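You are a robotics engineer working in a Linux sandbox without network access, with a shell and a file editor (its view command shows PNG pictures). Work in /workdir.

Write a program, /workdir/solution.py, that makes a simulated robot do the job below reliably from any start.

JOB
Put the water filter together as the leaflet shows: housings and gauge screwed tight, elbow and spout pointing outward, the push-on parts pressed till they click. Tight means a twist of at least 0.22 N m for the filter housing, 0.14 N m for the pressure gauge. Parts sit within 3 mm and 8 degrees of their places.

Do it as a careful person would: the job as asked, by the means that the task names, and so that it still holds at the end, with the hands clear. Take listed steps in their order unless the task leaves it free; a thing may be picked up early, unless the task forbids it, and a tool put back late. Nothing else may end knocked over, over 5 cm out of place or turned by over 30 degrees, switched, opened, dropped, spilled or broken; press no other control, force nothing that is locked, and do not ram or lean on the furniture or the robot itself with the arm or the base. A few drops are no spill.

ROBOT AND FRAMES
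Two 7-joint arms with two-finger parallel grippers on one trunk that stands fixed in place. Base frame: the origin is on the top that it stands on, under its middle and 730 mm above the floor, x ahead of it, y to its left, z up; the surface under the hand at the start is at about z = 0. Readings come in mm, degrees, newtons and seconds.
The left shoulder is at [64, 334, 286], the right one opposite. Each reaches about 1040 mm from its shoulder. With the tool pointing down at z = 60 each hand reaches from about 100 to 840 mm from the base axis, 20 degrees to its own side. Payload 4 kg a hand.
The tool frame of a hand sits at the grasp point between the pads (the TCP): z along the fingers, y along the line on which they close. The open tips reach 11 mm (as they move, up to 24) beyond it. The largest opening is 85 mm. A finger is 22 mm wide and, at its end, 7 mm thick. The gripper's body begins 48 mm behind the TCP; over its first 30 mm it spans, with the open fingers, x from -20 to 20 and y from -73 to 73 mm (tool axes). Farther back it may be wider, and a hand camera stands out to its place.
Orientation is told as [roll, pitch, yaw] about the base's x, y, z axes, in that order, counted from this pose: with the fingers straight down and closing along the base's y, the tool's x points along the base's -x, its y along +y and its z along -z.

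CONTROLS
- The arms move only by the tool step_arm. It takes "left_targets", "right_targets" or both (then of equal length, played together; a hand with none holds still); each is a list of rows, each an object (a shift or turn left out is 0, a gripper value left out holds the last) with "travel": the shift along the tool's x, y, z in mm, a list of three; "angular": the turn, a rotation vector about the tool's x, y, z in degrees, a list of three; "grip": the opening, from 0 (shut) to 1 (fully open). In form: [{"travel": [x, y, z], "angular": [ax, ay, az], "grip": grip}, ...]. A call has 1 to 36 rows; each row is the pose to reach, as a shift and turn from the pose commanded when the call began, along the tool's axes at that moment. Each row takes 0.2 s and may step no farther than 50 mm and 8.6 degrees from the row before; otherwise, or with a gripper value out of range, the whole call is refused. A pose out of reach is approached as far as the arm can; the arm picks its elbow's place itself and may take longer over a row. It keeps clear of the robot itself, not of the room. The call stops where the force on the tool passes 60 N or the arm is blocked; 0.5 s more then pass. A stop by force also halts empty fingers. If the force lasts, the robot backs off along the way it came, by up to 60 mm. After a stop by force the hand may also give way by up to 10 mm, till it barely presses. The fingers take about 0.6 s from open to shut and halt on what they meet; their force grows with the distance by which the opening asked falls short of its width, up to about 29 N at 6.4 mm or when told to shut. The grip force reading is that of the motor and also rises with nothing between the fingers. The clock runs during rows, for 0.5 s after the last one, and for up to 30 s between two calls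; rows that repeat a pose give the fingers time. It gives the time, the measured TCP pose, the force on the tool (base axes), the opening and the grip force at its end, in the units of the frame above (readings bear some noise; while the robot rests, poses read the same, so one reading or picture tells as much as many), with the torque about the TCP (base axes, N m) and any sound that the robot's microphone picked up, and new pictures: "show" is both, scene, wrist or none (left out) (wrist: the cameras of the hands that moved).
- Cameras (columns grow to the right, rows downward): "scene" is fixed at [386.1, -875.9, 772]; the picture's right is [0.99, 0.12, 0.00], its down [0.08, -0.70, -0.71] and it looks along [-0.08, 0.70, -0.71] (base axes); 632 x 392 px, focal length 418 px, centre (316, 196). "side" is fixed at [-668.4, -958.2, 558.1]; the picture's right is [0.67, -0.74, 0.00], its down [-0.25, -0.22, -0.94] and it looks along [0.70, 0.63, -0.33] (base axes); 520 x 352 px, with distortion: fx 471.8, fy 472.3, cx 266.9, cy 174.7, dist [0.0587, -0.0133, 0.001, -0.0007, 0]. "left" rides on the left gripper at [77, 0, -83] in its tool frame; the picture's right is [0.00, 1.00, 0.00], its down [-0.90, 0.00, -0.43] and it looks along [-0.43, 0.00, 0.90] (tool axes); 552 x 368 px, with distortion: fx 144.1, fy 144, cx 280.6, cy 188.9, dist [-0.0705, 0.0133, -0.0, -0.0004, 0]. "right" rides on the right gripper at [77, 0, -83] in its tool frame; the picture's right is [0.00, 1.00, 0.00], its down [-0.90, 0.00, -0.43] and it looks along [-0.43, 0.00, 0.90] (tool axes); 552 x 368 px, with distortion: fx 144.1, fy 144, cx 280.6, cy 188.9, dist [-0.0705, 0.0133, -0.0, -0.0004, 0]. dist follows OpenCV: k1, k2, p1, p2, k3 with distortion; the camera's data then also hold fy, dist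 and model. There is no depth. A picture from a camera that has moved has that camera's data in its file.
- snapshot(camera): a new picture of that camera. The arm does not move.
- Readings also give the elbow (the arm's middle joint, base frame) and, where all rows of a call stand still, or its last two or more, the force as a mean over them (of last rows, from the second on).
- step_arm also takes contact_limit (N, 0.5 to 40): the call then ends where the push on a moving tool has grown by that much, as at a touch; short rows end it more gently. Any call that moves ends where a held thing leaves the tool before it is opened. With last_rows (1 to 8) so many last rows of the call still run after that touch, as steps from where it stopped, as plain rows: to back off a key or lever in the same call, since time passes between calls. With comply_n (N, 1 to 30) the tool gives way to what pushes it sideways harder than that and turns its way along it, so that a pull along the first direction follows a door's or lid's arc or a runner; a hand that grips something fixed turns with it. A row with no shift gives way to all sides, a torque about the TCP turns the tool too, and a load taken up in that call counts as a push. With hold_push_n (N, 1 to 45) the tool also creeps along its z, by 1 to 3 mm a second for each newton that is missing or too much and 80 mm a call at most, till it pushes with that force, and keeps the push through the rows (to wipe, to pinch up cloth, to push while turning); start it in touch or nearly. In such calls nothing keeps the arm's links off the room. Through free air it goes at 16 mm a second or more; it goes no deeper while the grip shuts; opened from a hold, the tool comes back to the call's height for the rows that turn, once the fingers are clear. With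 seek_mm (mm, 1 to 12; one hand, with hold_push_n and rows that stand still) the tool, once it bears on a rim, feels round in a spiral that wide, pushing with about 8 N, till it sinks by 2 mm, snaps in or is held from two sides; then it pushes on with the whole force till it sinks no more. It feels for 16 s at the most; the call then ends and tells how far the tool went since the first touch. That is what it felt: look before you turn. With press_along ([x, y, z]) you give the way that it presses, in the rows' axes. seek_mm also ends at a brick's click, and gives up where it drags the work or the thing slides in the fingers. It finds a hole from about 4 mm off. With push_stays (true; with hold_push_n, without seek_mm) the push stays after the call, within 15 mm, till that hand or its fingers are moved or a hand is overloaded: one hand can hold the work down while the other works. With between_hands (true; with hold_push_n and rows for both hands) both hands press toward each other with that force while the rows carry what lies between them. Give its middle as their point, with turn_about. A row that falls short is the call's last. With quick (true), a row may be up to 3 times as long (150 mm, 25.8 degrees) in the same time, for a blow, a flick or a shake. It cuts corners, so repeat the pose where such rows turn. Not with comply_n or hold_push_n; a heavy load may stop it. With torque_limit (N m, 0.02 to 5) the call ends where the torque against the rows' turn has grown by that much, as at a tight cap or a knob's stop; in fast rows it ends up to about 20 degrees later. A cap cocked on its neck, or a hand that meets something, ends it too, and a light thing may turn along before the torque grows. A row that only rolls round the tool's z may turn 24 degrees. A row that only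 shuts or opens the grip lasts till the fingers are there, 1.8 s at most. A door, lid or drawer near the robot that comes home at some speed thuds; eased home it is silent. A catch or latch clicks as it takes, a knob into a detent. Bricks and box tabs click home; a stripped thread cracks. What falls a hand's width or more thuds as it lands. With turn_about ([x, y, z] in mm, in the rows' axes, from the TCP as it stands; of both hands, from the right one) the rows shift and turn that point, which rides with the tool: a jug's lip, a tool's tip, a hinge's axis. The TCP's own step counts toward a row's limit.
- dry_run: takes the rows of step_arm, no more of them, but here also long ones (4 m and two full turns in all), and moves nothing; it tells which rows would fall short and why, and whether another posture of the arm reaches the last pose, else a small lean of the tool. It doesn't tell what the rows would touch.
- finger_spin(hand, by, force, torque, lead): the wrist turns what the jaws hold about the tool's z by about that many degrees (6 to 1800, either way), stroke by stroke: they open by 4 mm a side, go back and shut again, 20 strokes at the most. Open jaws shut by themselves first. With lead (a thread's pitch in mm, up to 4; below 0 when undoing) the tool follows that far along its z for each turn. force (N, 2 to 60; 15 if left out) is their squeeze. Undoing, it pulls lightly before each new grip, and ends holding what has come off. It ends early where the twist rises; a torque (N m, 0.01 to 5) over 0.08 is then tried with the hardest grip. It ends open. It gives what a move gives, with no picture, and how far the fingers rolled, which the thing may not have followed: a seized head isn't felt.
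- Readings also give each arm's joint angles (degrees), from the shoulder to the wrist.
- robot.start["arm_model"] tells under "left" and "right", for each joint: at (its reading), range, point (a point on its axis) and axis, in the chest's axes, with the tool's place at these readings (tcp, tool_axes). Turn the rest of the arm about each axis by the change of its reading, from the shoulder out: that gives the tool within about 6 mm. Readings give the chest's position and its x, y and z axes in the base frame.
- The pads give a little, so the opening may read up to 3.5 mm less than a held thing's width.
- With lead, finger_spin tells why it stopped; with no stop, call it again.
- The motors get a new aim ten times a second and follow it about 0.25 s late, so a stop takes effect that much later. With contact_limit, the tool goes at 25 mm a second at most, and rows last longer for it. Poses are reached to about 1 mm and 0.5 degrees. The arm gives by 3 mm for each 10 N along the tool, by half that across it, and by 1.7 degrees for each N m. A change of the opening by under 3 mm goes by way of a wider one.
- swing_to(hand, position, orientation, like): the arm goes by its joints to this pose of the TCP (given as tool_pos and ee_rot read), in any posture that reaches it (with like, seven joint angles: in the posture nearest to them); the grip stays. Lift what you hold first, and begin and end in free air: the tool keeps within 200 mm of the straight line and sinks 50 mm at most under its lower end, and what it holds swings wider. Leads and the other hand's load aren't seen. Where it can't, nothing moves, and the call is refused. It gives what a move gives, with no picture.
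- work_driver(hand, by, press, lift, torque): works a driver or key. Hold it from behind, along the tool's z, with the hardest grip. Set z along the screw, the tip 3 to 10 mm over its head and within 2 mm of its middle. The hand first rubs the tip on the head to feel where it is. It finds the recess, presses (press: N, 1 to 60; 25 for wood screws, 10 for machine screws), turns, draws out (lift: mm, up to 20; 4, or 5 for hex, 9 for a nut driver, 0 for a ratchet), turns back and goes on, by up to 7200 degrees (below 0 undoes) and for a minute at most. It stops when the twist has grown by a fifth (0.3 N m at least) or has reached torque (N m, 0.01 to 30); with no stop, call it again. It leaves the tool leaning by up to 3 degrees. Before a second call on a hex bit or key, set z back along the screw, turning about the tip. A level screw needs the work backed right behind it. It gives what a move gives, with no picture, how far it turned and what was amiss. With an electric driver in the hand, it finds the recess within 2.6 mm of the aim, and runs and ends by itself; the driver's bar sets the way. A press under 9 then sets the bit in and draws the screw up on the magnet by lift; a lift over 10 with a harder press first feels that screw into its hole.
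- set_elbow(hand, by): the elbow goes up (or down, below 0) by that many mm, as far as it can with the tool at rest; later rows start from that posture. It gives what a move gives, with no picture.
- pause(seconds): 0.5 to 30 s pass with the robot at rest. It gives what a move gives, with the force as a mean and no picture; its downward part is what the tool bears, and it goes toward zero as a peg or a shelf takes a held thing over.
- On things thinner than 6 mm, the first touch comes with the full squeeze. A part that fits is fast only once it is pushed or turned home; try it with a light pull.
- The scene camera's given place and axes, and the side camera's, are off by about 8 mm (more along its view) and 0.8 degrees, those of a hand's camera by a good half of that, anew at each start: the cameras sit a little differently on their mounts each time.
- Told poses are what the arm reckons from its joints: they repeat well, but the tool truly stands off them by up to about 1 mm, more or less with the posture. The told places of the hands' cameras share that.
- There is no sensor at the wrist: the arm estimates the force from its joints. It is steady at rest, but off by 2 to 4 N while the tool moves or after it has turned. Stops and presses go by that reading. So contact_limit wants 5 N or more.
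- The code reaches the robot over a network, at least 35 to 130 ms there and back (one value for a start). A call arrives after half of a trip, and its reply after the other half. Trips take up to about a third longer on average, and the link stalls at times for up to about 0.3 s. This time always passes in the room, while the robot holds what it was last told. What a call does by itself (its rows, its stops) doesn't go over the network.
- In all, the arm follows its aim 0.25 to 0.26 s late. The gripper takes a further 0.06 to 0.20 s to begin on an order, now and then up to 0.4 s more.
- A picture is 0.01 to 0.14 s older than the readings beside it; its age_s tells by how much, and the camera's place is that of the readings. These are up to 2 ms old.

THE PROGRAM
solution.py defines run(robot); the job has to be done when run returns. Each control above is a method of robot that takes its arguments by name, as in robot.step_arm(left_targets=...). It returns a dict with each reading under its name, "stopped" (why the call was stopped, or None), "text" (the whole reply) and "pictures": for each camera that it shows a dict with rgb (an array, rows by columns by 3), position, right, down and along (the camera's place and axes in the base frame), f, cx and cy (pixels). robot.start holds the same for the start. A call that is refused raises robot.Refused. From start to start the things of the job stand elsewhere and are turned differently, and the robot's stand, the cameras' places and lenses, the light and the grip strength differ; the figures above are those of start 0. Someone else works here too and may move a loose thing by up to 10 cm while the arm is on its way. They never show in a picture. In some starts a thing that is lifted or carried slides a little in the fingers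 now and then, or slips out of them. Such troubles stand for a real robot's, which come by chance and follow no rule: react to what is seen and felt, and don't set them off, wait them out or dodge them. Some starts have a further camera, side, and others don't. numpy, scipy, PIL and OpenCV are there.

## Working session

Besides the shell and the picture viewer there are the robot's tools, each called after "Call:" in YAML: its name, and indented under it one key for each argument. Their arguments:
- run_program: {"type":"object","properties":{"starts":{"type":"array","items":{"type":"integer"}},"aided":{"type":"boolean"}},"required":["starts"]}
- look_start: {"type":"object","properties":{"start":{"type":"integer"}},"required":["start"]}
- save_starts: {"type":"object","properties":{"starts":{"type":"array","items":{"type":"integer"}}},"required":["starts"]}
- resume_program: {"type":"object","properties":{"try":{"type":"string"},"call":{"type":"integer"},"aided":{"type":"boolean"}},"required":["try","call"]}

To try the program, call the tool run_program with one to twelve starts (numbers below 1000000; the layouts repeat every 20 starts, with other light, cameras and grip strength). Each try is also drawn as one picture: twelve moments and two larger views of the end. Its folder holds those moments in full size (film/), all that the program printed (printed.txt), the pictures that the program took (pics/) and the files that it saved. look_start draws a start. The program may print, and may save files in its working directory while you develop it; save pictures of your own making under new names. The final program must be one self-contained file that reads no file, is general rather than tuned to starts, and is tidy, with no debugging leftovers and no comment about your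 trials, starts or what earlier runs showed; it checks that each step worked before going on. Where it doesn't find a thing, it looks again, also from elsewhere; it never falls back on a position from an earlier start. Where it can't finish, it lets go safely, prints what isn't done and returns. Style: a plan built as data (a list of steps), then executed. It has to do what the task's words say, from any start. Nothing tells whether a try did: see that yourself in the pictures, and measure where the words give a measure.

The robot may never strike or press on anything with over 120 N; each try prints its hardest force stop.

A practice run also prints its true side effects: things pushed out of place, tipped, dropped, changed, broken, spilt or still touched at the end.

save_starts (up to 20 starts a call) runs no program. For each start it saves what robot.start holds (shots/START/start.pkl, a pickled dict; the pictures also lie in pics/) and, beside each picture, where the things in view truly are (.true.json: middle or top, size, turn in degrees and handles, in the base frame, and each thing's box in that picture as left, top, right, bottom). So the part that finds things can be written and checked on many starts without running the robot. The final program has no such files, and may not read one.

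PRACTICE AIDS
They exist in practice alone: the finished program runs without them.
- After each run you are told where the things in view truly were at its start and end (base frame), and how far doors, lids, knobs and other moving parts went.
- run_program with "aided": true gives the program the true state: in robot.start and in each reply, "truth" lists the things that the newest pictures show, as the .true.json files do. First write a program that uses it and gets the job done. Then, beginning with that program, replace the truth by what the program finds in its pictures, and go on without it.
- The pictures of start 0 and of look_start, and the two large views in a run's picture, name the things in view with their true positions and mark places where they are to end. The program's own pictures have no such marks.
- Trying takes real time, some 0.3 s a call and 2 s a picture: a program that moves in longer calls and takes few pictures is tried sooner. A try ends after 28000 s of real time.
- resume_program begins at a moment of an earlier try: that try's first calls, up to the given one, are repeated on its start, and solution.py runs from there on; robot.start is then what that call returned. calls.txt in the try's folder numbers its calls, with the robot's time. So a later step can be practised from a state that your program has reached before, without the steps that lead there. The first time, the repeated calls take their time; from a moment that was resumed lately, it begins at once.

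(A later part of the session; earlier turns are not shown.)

View /workdir/tmp/a.png

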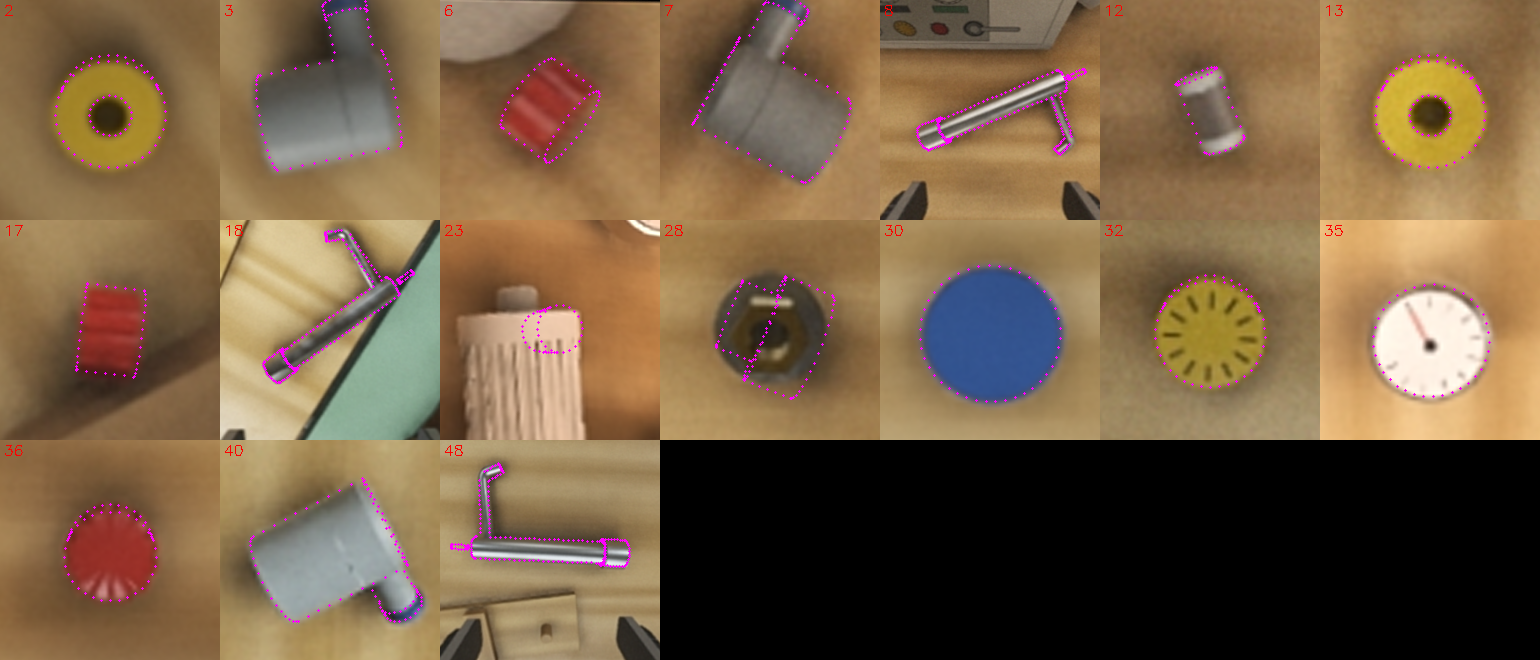

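```bash
cd /workdir && cat build.sh && wc -l src/*.py && cat src/90_run.py && ls runs | tail -15
```

```text
#!/bin/bash
# ./build.sh final | ./build.sh [state.pkl] [extra.py]
cd /workdir; cat src/*.py > core.py
if [ "$1" = final ]; then cp core.py solution.py; else (cat core.py devhook.py; echo "RESUME='${1:+/workdir/$1}'"; cat b_full.py $2) > solution.py; fi
python3 -m py_compile solution.py
   257 src/10_geometry.py
   132 src/20_parts.py
   229 src/30_vision.py
    69 src/40_table.py
   137 src/45_finding.py
   162 src/47_fallen.py
   189 src/50_arms.py
   126 src/60_grasps.py
   310 src/70_bench.py
   499 src/80_work.py
    86 src/85_base.py
    49 src/90_run.py
  2245 total
# ---------------------------------------------------------------- the job

def back_off(bench):
    """Lifts the hands clear and stands what they hold on the table."""
    for hand in bench.hands:
        if hand.held:
            hand.lift(20, pace=3)
            hand.rise()
            cost, _, pose = stopover(bench, hand.held.kind, {hand.grasp: Approach(0, 0)})
            if not np.isfinite(cost):
                raise DeadEnd(f"there is no room to put the {hand.held.kind.name} down")
            stand_down(bench, hand, pose)
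        hand.rise()


def carry_out(bench, step):
    fit_part(bench, fetch(bench, step), step)
    bench.done.append(step)


def persist(action, bench, *details):
    """Tries an action up to five times, and looks for what has got lost in between."""
    for attempt in range(5):
        try:
            back_off(bench)
            if attempt:
                bench.find_missing()
            action(bench, *details)
            return
        except (Trouble, bench.robot.Refused) as trouble:
            if isinstance(trouble, DeadEnd) or attempt == 4:
                raise


def run(robot):
    bench = Bench(robot)
    try:
        bench.set_up()
        if not bench.done:
            persist(place_base, bench)
        for step in PLAN[len(bench.done):]:
            persist(carry_out, bench, step)
    except (Trouble, robot.Refused) as trouble:
        print(f"Stopped: {trouble}. Not done:", ", ".join(step.kind.name for step in PLAN[len(bench.done):]))
    with suppress(Trouble, robot.Refused):
        back_off(bench)
    for hand in bench.hands:
        with suppress(Trouble, robot.Refused):
            hand.park()
031_start58
032_start65
033_start46
034_start44
034_start46
034_start48
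034_start50
034_start58
034_start62
034_start63
034_start65
034_start69
034_start71
034_start72
034_start79
```

```bash
cd /workdir && cat devhook.py b_full.py && cat reach.py | head -60
```

```text
import pickle as _pk, time as _tm
class Proxy:
    def __init__(s,robot):
        s._r=robot; s.start=robot.start; s.Refused=robot.Refused; s._f=open('log.pkl','wb'); s._t=_tm.time(); s._put('start',{},robot.start); s.last=robot.start; s.n=0
    def _put(s,name,kw,r):
        r=dict(r)
        if r.get('pictures'): r['pictures']={k:dict(p,rgb=cv2.imencode('.png',np.asarray(p['rgb']))[1]) for k,p in r['pictures'].items()}
        _pk.dump((name,kw,r,_tm.time()-s._t),s._f); s._f.flush()
    def __getattr__(s,name):
        def f(**kw):
            s.n+=1
            try: r=getattr(s._r,name)(**kw)
            except s.Refused as e:
                print('REF',s.n,name,str(e)[:60]); s._put(name,kw,dict(refused=str(e))); raise
            s._put(name,kw,r)
            if 'clock' in r: s.last=r
            if name=='swing_to':
                dq=np.array(r[kw['hand']+'_joint angles'])-kw['like']
                if r['stopped']: print('  swing',s.n,r['stopped'][20:55])
            return r
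        return f
import copy as _cp, os as _os, traceback as _tb
np.set_printoptions(suppress=True,precision=1,linewidth=200)
_T=open('trace.txt','w');_R=[None];_N=[0]
def _say(*a): print(f'[{_R[0].n}|{_R[0].last["clock"]:.0f}]',*a,file=_T,flush=True)
def _six(M): return np.r_[M[:3,3],rotation_vector(M)]
def _p(M): return np.r_[M[:3,3],heading(M)]
def _wrap(owner,name,after=None,before=None):
    f=getattr(owner,name) if owner else globals()[name]
    def g(*a,**k):
        b=before(*a,**k) if before else None
        r=f(*a,**k)
        if after: after(r,b,*a,**k)
        return r
    if owner: setattr(owner,name,g)
    else: globals()[name]=g
_A=[];_Lk=[]
_wrap(None,'align',lambda r,b,*a,**k:_A.append(r))
_wrap(None,'likeness',lambda r,b,*a,**k:_Lk.append(r[0][0]))
_wrap(None,'choose',lambda r,b,bench,step:_say('CHOOSE',PLAN.index(step),step.kind.name,_d(r[0])[1:],r[1] and (r[1].hand.side,'lean',r[1].lean,'tw',round(r[1].twist),'yaw',round(r[2])),'via',None if r[3] is None else _p(r[3])))
_wrap(Bench,'follow',lambda r,b,s,part,view:_say(' follow',r,_p(part.pose)-b,'sup %.2f like %.2f'%(_A[-1][1],_Lk[-1])),lambda s,part,view:_p(part.pose))
_wrap(Bench,'follow_base',lambda r,b,s,*a:_say(' base',r,_p(s.base)-b,'sup %.2f'%_A[-1][1]),lambda s,*a:_p(s.base))
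_wrap(Bench,'find_again',None,lambda s,parts,*a:_say(' LOST',[(p.kind.name,_p(p.pose)) for p in parts],'sup %.2f like %.2f'%(_A[-1][1],_Lk[-1])))
_wrap(None,'measure_load',lambda r,b,hand,*a:_say(' load',_six(inverse(b)@hand.held.pose),'sup %.2f %.2f'%(_A[-2][1],_A[-1][1]),_A[-1][0]),lambda hand,*a:hand.held.pose)
_wrap(Hand,'press',lambda r,b,s,f,**k:_say(' press',f,'seek' if k else '',b,'->',s.load()[:3,3] if s.held else s.pose[:3,3],r.get('heard') or '',(r['stopped'] or '')[30:70]),lambda s,*a,**k:s.load()[:3,3] if s.held else s.pose[:3,3])
_wrap(None,'stroke',lambda r,b,hand,axis,angle,*a,**k:k and _say(' stroke',angle,round(r[0]),r[1],'F',_R[0].last[hand.side+'_force'],'T',_R[0].last[hand.side+'_ft_torque'][2],_R[0].last.get('heard') or ''))
_wrap(None,'check_seated',lambda r,b,*a:_say(' seated',_A[-2][0],'sup %.2f %.2f'%(_A[-2][1],_A[-1][1]),a[1].sounds))
_wrap(None,'peck',lambda r,b,hand,aim:_say(' peck',(_R[0].n-b[0])//3,'caught %.1f'%b[1],'found',(hand.pose-aim)[:2,3],hand.sounds),lambda hand,aim:(_R[0].n,hand.load()[2,3]))
_wrap(None,'put_on',lambda r,b,hand,*a:_say(' on',hand.load()[:3,3],hand.sounds))
_wrap(None,'press_till_click',lambda r,b,hand,*a:_say(' click',_R[0].n-b,hand.sounds),lambda *a:_R[0].n)
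_wrap(None,'back_off',None,lambda bench:[bench.robot.snapshot(camera=c) for c in ('left','right','scene')])
_wrap(Trouble,'__init__',None,lambda s,*a:_say('TROUBLE',*a))
class _Pk(_pk.Pickler):
    def persistent_id(s,o):
        if isinstance(o,Proxy): return ('robot',)
        if isinstance(o,Kind) and o in KINDS: return ('kind',KINDS.index(o))
        if isinstance(o,Step): return ('step',PLAN.index(o))
        if isinstance(o,type) and globals().get(o.__name__) is o and o.__name__!='Counter': return ('cls',o.__name__)
class _Up(_pk.Unpickler):
    def persistent_load(s,p): return _R[0] if p[0]=='robot' else KINDS[p[1]] if p[0]=='kind' else PLAN[p[1]] if p[0]=='step' else globals()[p[1]]
def _save(bench,step):
    _say('STEP',PLAN.index(step),step.kind.name,'real',round(_tm.time()-_R[0]._t))
    with open(f'state_{_R[0].n}.pkl','wb') as f: _Pk(f,2).dump(bench.__dict__)
_wrap(None,'carry_out',None,_save)
_run=run
def run(robot):
    global PLAN,RESUME
    _R[0]=robot=Proxy(robot)
    if RESUME:
        now=robot.pause(seconds=0.5);xy=None
        if 'resume.pkl' in RESUME:
            _,RESUME,_N[0],xy=min(_pk.load(open(RESUME,'rb')),key=lambda t:np.linalg.norm(t[0]-np.r_[now['left_tool_pos'],now['right_tool_pos']]))
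        st=_pk.load(open(_os.path.dirname(RESUME)+'/log.pkl','rb'))[2]
        if 'arm_model' not in st: st=_pk.load(open('/workdir/shots/0/start.pkl','rb'))
        robot.start={**st,**{k:v for k,v in now.items() if k!='pictures'}}
        def set_up(s):
            s.__dict__.update(_Up(open(RESUME,'rb')).load())
            for h in s.hands: h.sounds=[];h.note(robot.start);h.__dict__.setdefault('in_vain',[]);h.__dict__.setdefault('last_held',shift(*xy) if xy else h.pose)
        Bench.set_up=set_up
    try: _run(robot)
    except Exception: print(_tb.format_exc()[-350:])
    print('real',round(_tm.time()-robot._t))
_wrap(None,'screw_tight',lambda r,b,hand,*a:_say(' tight',r,hand.sounds))
_wrap(None,'ease_over',lambda r,b,hand,*a:_say(' ease',(_R[0].n-b+1)//3,'z %.1f'%hand.load()[2,3]),lambda *a:_R[0].n)

def _d(p): return (p.kind.name.split()[-1],*p.middle().round().astype(int).tolist(),round(tilt(p.pose)))
_wrap(Bench,'survey',lambda r,b,s,views:_say("SURVEY",len(views),'missing',[k.name for k in s.missing()],[_d(p)[:3] for p in s.loose]))
_wrap(Bench,'search',lambda r,b,s,kind,views,*a:_say("SEARCH",kind.name,len(views),[_d(p) for p in s.loose if p not in b]),lambda s,*a:list(s.loose))
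_wrap(Bench,'guesses',lambda r,b,s,kind,views:_say(" guess",len(views),[('%.2f'%f,*_d(p)[1:]) for f,p in r[:3]]))
_wrap(None,'aim_offset',lambda r,b,*a:r.any() and _say(' top',r,'sup %.2f'%_A[-1][1]))
_wrap(Bench,'look_further',lambda r,b,s,v,*a:_say(' look',_p(v[-1].holder)))
_wrap(None,'stand_down',lambda r,b,bench,hand,pose:_say(' stood',_d(Part(hand.released[1].kind,hand.released[0]@hand.released[1].pose))))

_wrap(None,'base_goal',lambda r,b,bench:_say('GOAL',(r-bench.base)[:2,3]))
_wrap(None,'move_aside',lambda r,b,*a:_say('ASIDE',b,r),lambda bench,part,*a:_d(part))
_wrap(None,'shove',lambda r,b,bench,part:_say('ROLL',b,r,_d(part)),lambda bench,part:_d(part))
_wrap(None,'place_base',None,lambda bench:_save(bench,PLAN[0]))

def _count(r,b,*a):
    _N[0]-=1
    if _N[0]==0: raise DeadEnd('enough')
_wrap(None,'carry_out',_count)
from dv import *
Ls=pickle.load(open('tmp/layouts.pkl','rb'))
def load(s):
    b=state(*Ls[s])
    class R: start=start(s)
    fresh=Bench(R)
    for h,f in zip(b.hands,fresh.hands):
        for k,v in f.__dict__.items(): h.__dict__.setdefault(k,v)
    for k,v in fresh.__dict__.items(): b.__dict__.setdefault(k,v)
    b.sighted=list(b.hands)
    return b
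if __name__=='__main__':
  for s in list(range(20))[int(sys.argv[1])::2]:
    out=[];t=time.time()
    b=load(s);base=b.base;loose=list(b.loose)
    for i,step in enumerate(PLAN):
        b.done=PLAN[:i];left=Counter(x.kind for x in PLAN[i:]);b.loose=[p for p in loose if left[p.kind]]
        res=[]
        for d in ((0,0,0),(-6,0,4),(-6,0,-4))[:3 if i in(9,10,11,13,15,17,18,19) else 1]:
            b.base=shift(d[0],d[1])@base@turn(z=d[2])
            T=b.approaches(Part(step.kind,step.pose(b.base)),opening(step.kind,step.thread),bool(step.thread))
            g=min(T,key=lambda g:T[g].cost) if T else None
            res.append((len(T),round(T[g].cost,1),g.hand.side[0],g.lean) if T else (0,99))
        if min(r[0] for r in res)<2 or max(r[1] for r in res)>8: out.append(f'{i}{step.kind.name.split()[-1]} {res}')
    print(s,'%.0fs'%(time.time()-t),*out,sep='\n   ',flush=True)
```

```bash
cd /workdir && ./build.sh "" && (OMP_NUM_THREADS=1 timeout 400 python3 reach.py 0 > tmp/r0.txt 2>&1 & OMP_NUM_THREADS=1 timeout 400 python3 reach.py 1 > tmp/r1.txt 2>&1; wait); cat tmp/r0.txt tmp/r1.txt | sed 's/np.float64//g' | cut -c1-150
```

```text
0
   91s
   15gauge [(16, (9.2), 'l', -15), (16, (9.2), 'l', -15), (16, (9.2), 'l', -15)]
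2
   90s
   15gauge [(8, (11.1), 'r', 8), (8, (11.2), 'r', 8), (8, (11.3), 'r', 8)]
4
   63s
   15gauge [(16, (9.4), 'r', 8), (16, (9.2), 'l', -15), (16, (9.3), 'r', 8)]
6
   55s
   15gauge [(0, 99), (0, 99), (0, 99)]
   18elbow [(2, (6.1), 'l', 30), (0, 99), (2, (6.0), 'l', 30)]
8
   86s
   15gauge [(8, (9.5), 'r', 8), (12, (9.5), 'r', 8), (8, (9.5), 'r', 8)]
1
   104s
   15gauge [(16, (8.8), 'l', 15), (16, (8.9), 'l', 15), (16, (8.8), 'l', 15)]
3
   76s
   15gauge [(4, (9.8), 'l', 8), (6, (9.8), 'l', 8), (4, (10.1), 'l', 8)]
5
   87s
   15gauge [(16, (9.3), 'r', 15), (15, (9.3), 'r', -15), (16, (9.2), 'r', 15)]
7
   84s
   15gauge [(12, (9.5), 'l', 8), (8, (11.5), 'l', 8), (10, (9.5), 'l', 8)]
   18elbow [(2, (11.8), 'r', 30), (0, 99), (4, (7.3), 'r', 22)]
```

```bash
cd /workdir && ps aux | grep python | head && cat src/85_base.py src/60_grasps.py
```

```text
agent    10951  0.0  0.0   4320  2692 ?        S    15:40   0:00 grep python
# ---------------------------------------------------------------- placing the base

GIVE = 9    # how far the base lags behind the hand that drags it


def workable(bench, base):
    """Whether a nearly upright hand could do every step, with a little to spare, if the base stood at that pose."""
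    trial = copy(bench)
    for offset, index in product(8 * circle(4)[0], reversed(range(len(PLAN)))):
        step, trial.base, trial.loose, trial.done = PLAN[index], shift(*offset) @ base, [], PLAN[:index]
        part, turning = Part(step.kind, step.pose(trial.base)), bool(step.thread)
        if not any(approaches(part, [grasp], trial.obstacles(part), np.zeros_like, opening(step.kind, turning), turning)
                   for grasp in grasps_for(part, bench.sighted) if abs(grasp.lean) <= 15):
            return False
    return True


def track(bench, goal):
    """Where the base's plate is on its straight way to a goal."""
    return [Block((-140, -75, 0), (140, 75, PLATE), pose) for pose in np.linspace(bench.base, goal, 5)[1:]]


def in_the_way(bench, goal):
    plates = track(bench, goal)
    return [part for part in bench.loose
            if min(clearance(plates, shape.place[None, :3, 3]) - shape.radius for shape in part.footprint()) < 18]


def base_goal(bench):
    """The workable pose to which the base is slid most easily; it keeps its distance from the rack."""
    unknown = bench.unknown(FIXTURES + [shape for part in bench.loose for shape in part.bulk()])
    plate = lattice(np.linspace(-140, 140, 29), np.linspace(-75, 75, 16), [10]).reshape(-1, 3)
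    from_rack = min(clearance(bench.rack, carry(bench.base, plate)).min() - 5, 100)

    def effort(goal):
        passed = np.vstack([carry(block.place, plate) for block in track(bench, goal)])
        if clearance(bench.rack, passed).min() < from_rack or clearance(FIXTURES, passed).min() < 15:
            return np.inf
        around = carry(goal, plate * (1.15, 1.3, 1))
        return apart(goal, bench.base) + 80 * len(in_the_way(bench, goal)) + 2000 * unknown(around).mean()

    if workable(bench, bench.base):
        return bench.base
    goals = [shift(*way) @ bench.base for way in lattice(*[range(-180, 181, 15)] * 2).reshape(-1, 2)]
    ranked = sorted(zip(map(effort, goals), goals), key=lambda option: option[0])
    return next((goal for cost, goal in ranked if np.isfinite(cost) and workable(bench, goal)), bench.base)


def slide_base(bench, goal):
    """Drags the base by its middle socket, unless something has moved in the meantime."""
    handle = Part(HANDLE, bench.base @ shift(*CARBON, PLATE))
    source = bench.approaches(handle, OPEN_TO_TAKE)
    way = shift(*(goal - bench.base)[:3, 3])
    grasps = [grasp for grasp in source if grasp.hand.reaches(way @ grasp.tool(handle, source[grasp].spin))]
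    if not grasps:
        raise Trouble("the filter base cannot be slid to a handier place")
    grasp = min(grasps, key=lambda grasp: source[grasp].cost)
    hand, tool = grasp.hand, grasp.tool(handle, source[grasp].spin)
    bench.send(hand, shift(z=CLEAR_HEIGHT - PLATE) @ tool)
    view = hand.look()
    if bench.follow_base(view, hand) and bench.unchanged(view, goal):
        hand.move(shift(z=35) @ tool, width=HANDLE.width + OPEN_TO_TAKE)
        hand.move(tool, pace=5, contact_limit=10)
        hand.check_at(tool)
        hand.grip(0)
        hand.move(shift(*GIVE * unit(way[:3, 3])) @ way @ tool, pace=4, contact_limit=40)
        hand.grip(HANDLE.width + OPEN_TO_TAKE)
        hand.rise()
        bench.base = way @ bench.base
        bench.follow_base(hand.look(), hand)


def place_base(bench):
    """Beside an arm's column some ports are out of reach, so the base is first slid to a handier place."""
    goal = base_goal(bench)
    for _ in range(10):
        if apart(goal, bench.base) < 7 or apart(goal, bench.base) < 20 and workable(bench, bench.base):
            return
        parts = in_the_way(bench, goal)
        if parts:
            move_aside(bench, parts[0], track(bench, goal))
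        else:
            slide_base(bench, goal)
    raise Trouble("the filter base did not get to its place")


# ---------------------------------------------------------------- choosing grasps

LEANS = 0, 4, -4, 8, -8, 15, -15, 22, -22, 30, -30
SIDE_LEANS = -55, -65, -78, -135, 46, 60, 78, 130       # for a part that has fallen over
SPIN_STEP = 10


@dataclass(frozen=True)
class Grasp:
    """How a part sits in a hand; twist is the camera's bearing from the part's arm, if it has one."""
    hand: Hand
    lean: float
    twist: float
    level: float = 0.53     # where on its length a tall part is held from the side

    def side_hold(self, kind):
        """How far the tips reach beyond a part's axis, and the heights on it between which they lie."""
        slope = np.radians(abs(self.lean))
        beyond = min(kind.width / 2 - 1.2 - 11 * abs(np.cos(slope)), 14 if kind.height > 50 else kind.height / 14 + 1)
        span = 2 * (11 * np.sin(slope) + beyond * abs(np.cos(slope)))
        if kind.height > 50:
            low = self.level * kind.height - span / 2
        elif abs(self.lean) < 90:
            low = 1
        else:
            low = max(section.top for section in BODIES[kind].sections if section.top - section.bottom > 5) - 1 - span
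        return beyond, low, low + span

    def width(self, kind):
        if self.lean not in SIDE_LEANS:
            return kind.width
        _, low, high = self.side_hold(kind)
        held = [section for section in BODIES[kind].sections if section.top > low and section.bottom < high]
        return max(2 * section.radius for section in held)

    def tool(self, part, spin):
        """The tool's pose on a part, spun about the part's axis.  A leaning pad takes it nearer its low corner."""
        kind = part.kind
        if self.lean in SIDE_LEANS:
            beyond, low, high = self.side_hold(kind)
            aside, tips = 0, (low + high) / 2
        else:
            aside, beyond = 0.16 * self.lean, 0
            tips = max(kind.grip, 0.4 - part.pose[2, 3])
            tips += (11 - abs(aside)) * np.sin(np.radians(abs(self.lean))) * (kind.grip > 0)
        return (part.pose @ tool_pose(tips * UP, spin + self.twist, self.lean)
                @ shift(-aside, 0, beyond - tip_reach(self.width(kind))))


def grasps_for(part, hands):
    leans, twists = LEANS, (-20, 0, 20, 160, 180, 200)
    if part.lying():
        upward = np.degrees(np.arctan2(part.pose[2, 1], part.pose[2, 0]))
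        leans, twists = LEANS + SIDE_LEANS, (upward, upward + 180)
    twists = twists if part.kind.arm else (0,)
    off_centre = product(hands, SIDE_LEANS, twists, (0.3, 0.7) * int(part.lying() and part.kind.height > 50))
    return [Grasp(*choice) for choice in (*product(hands, leans, twists), *off_centre)]


@dataclass
class Approach:
    """The best way to bring a grasp to a place; from that spin the hand can turn clockwise by sweep."""
    cost: float
    spin: float
    sweep: float = 0


def approaches(part, grasps, obstacles, unknown, play, turning=False):
    """The approach of each grasp that can reach a part, with the fingers open by play beyond it.

    unknown(points) tells which points lie in space that has not been seen to be free.
    """
    kind, place = part.kind, part.middle()
    near = [shape for shape in obstacles if clearance([shape], place[None])[0] < 300]
    top = carry(part.pose, circle(8)[0] * kind.radius + kind.height * UP)

    def cost(grasp, spin):
        hand, tool = grasp.hand, grasp.tool(part, spin)
        lean = tilt(tool @ FINGERS_DOWN)
        if part.lying() and lean > 53:
            return np.inf
        path = np.outer(np.linspace(0, CLEAR_HEIGHT - part.pose[2, 3], 10), way_out(tool))
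        if not (hand.reaches(tool) and hand.reaches(shift(*path[-1]) @ tool)):
            return np.inf
        points = carry(tool, hand_points(kind.width + play))
        room = clearance(near, points).min()
        if room > 2 and np.linalg.norm(place) < 230:
            room = min(room, clearance([BRACKET], (points + path[:6, None]).reshape(-1, 3)).min())
        if room < (4 if turning else 2) or lean + tilt(part.pose) > 35 and points[:, 2].min() < 0.5:
            return np.inf
        blind = hidden(near, (tool @ hand.camera.mount)[:3, 3] + 30 * UP, top).mean()
        _, _, roll, _, aside = hand.stance(tool)
        cramped = (max(220 - hand.passes(hand.wrist(tool)), 0) / 30 + max(22 - clearance(COLUMNS, points).min(), 0)
                   + 3 * (abs(roll) + 1.5 * abs(aside) > 160))
        if lean > 50:
            wrist = hand.shoulder + hand.wrist(tool) + 85 * circle(12)[0] - 60 * UP
            cramped += 40 * (unknown(wrist).any() or clearance(obstacles, wrist).min() < 1)
            cramped += max(380 - np.linalg.norm(hand.wrist(tool)), 0) / 2
        failed = sum(4 + 12 * (abs(wrap(heading(pose) - heading(tool))) < 35)
                     for pose in hand.in_vain if apart(pose, tool) < 40)
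        return (20 / min(room, 20) + 5 * blind + min(40 * unknown(points).mean(), 5) + cramped + failed
                + (lean / 18) ** 2 + (aside / 20) ** 2 + (roll / 200) ** 2 + 15 * abs(grasp.level - 0.5))

    found = {}
    spins = -np.arange(0, 360, kind.period or SPIN_STEP)
    for grasp in grasps:
        if part.lying() and found.get(Grasp(grasp.hand, grasp.lean, grasp.twist), Approach(99, 0)).cost < 20:
            continue
        costs = np.array([cost(grasp, spin) for spin in spins])
        ways = [Approach(c, spin) for c, spin in zip(costs, spins)]
        if turning:
            rolls = [grasp.hand.stance(grasp.tool(part, spin))[2] for spin in spins]
            ways = [Approach(np.roll(costs, -i)[:n + 1].max() + 25 / n, spins[i], n * SPIN_STEP)
                    for i, n in product(range(len(spins)), range(3, 25)) if n * SPIN_STEP - 205 < rolls[i] < 172]
        best = min(ways, key=lambda way: way.cost)
        if np.isfinite(best.cost):
            found[grasp] = best
    return found


def best_grasp(source, target):
    """The cheapest grasp that both sets of approaches have, with its cost."""
    shared = [(source[grasp].cost + target[grasp].cost, grasp) for grasp in source if grasp in target]
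    return min(shared, key=lambda found: found[0], default=(np.inf, None))
```

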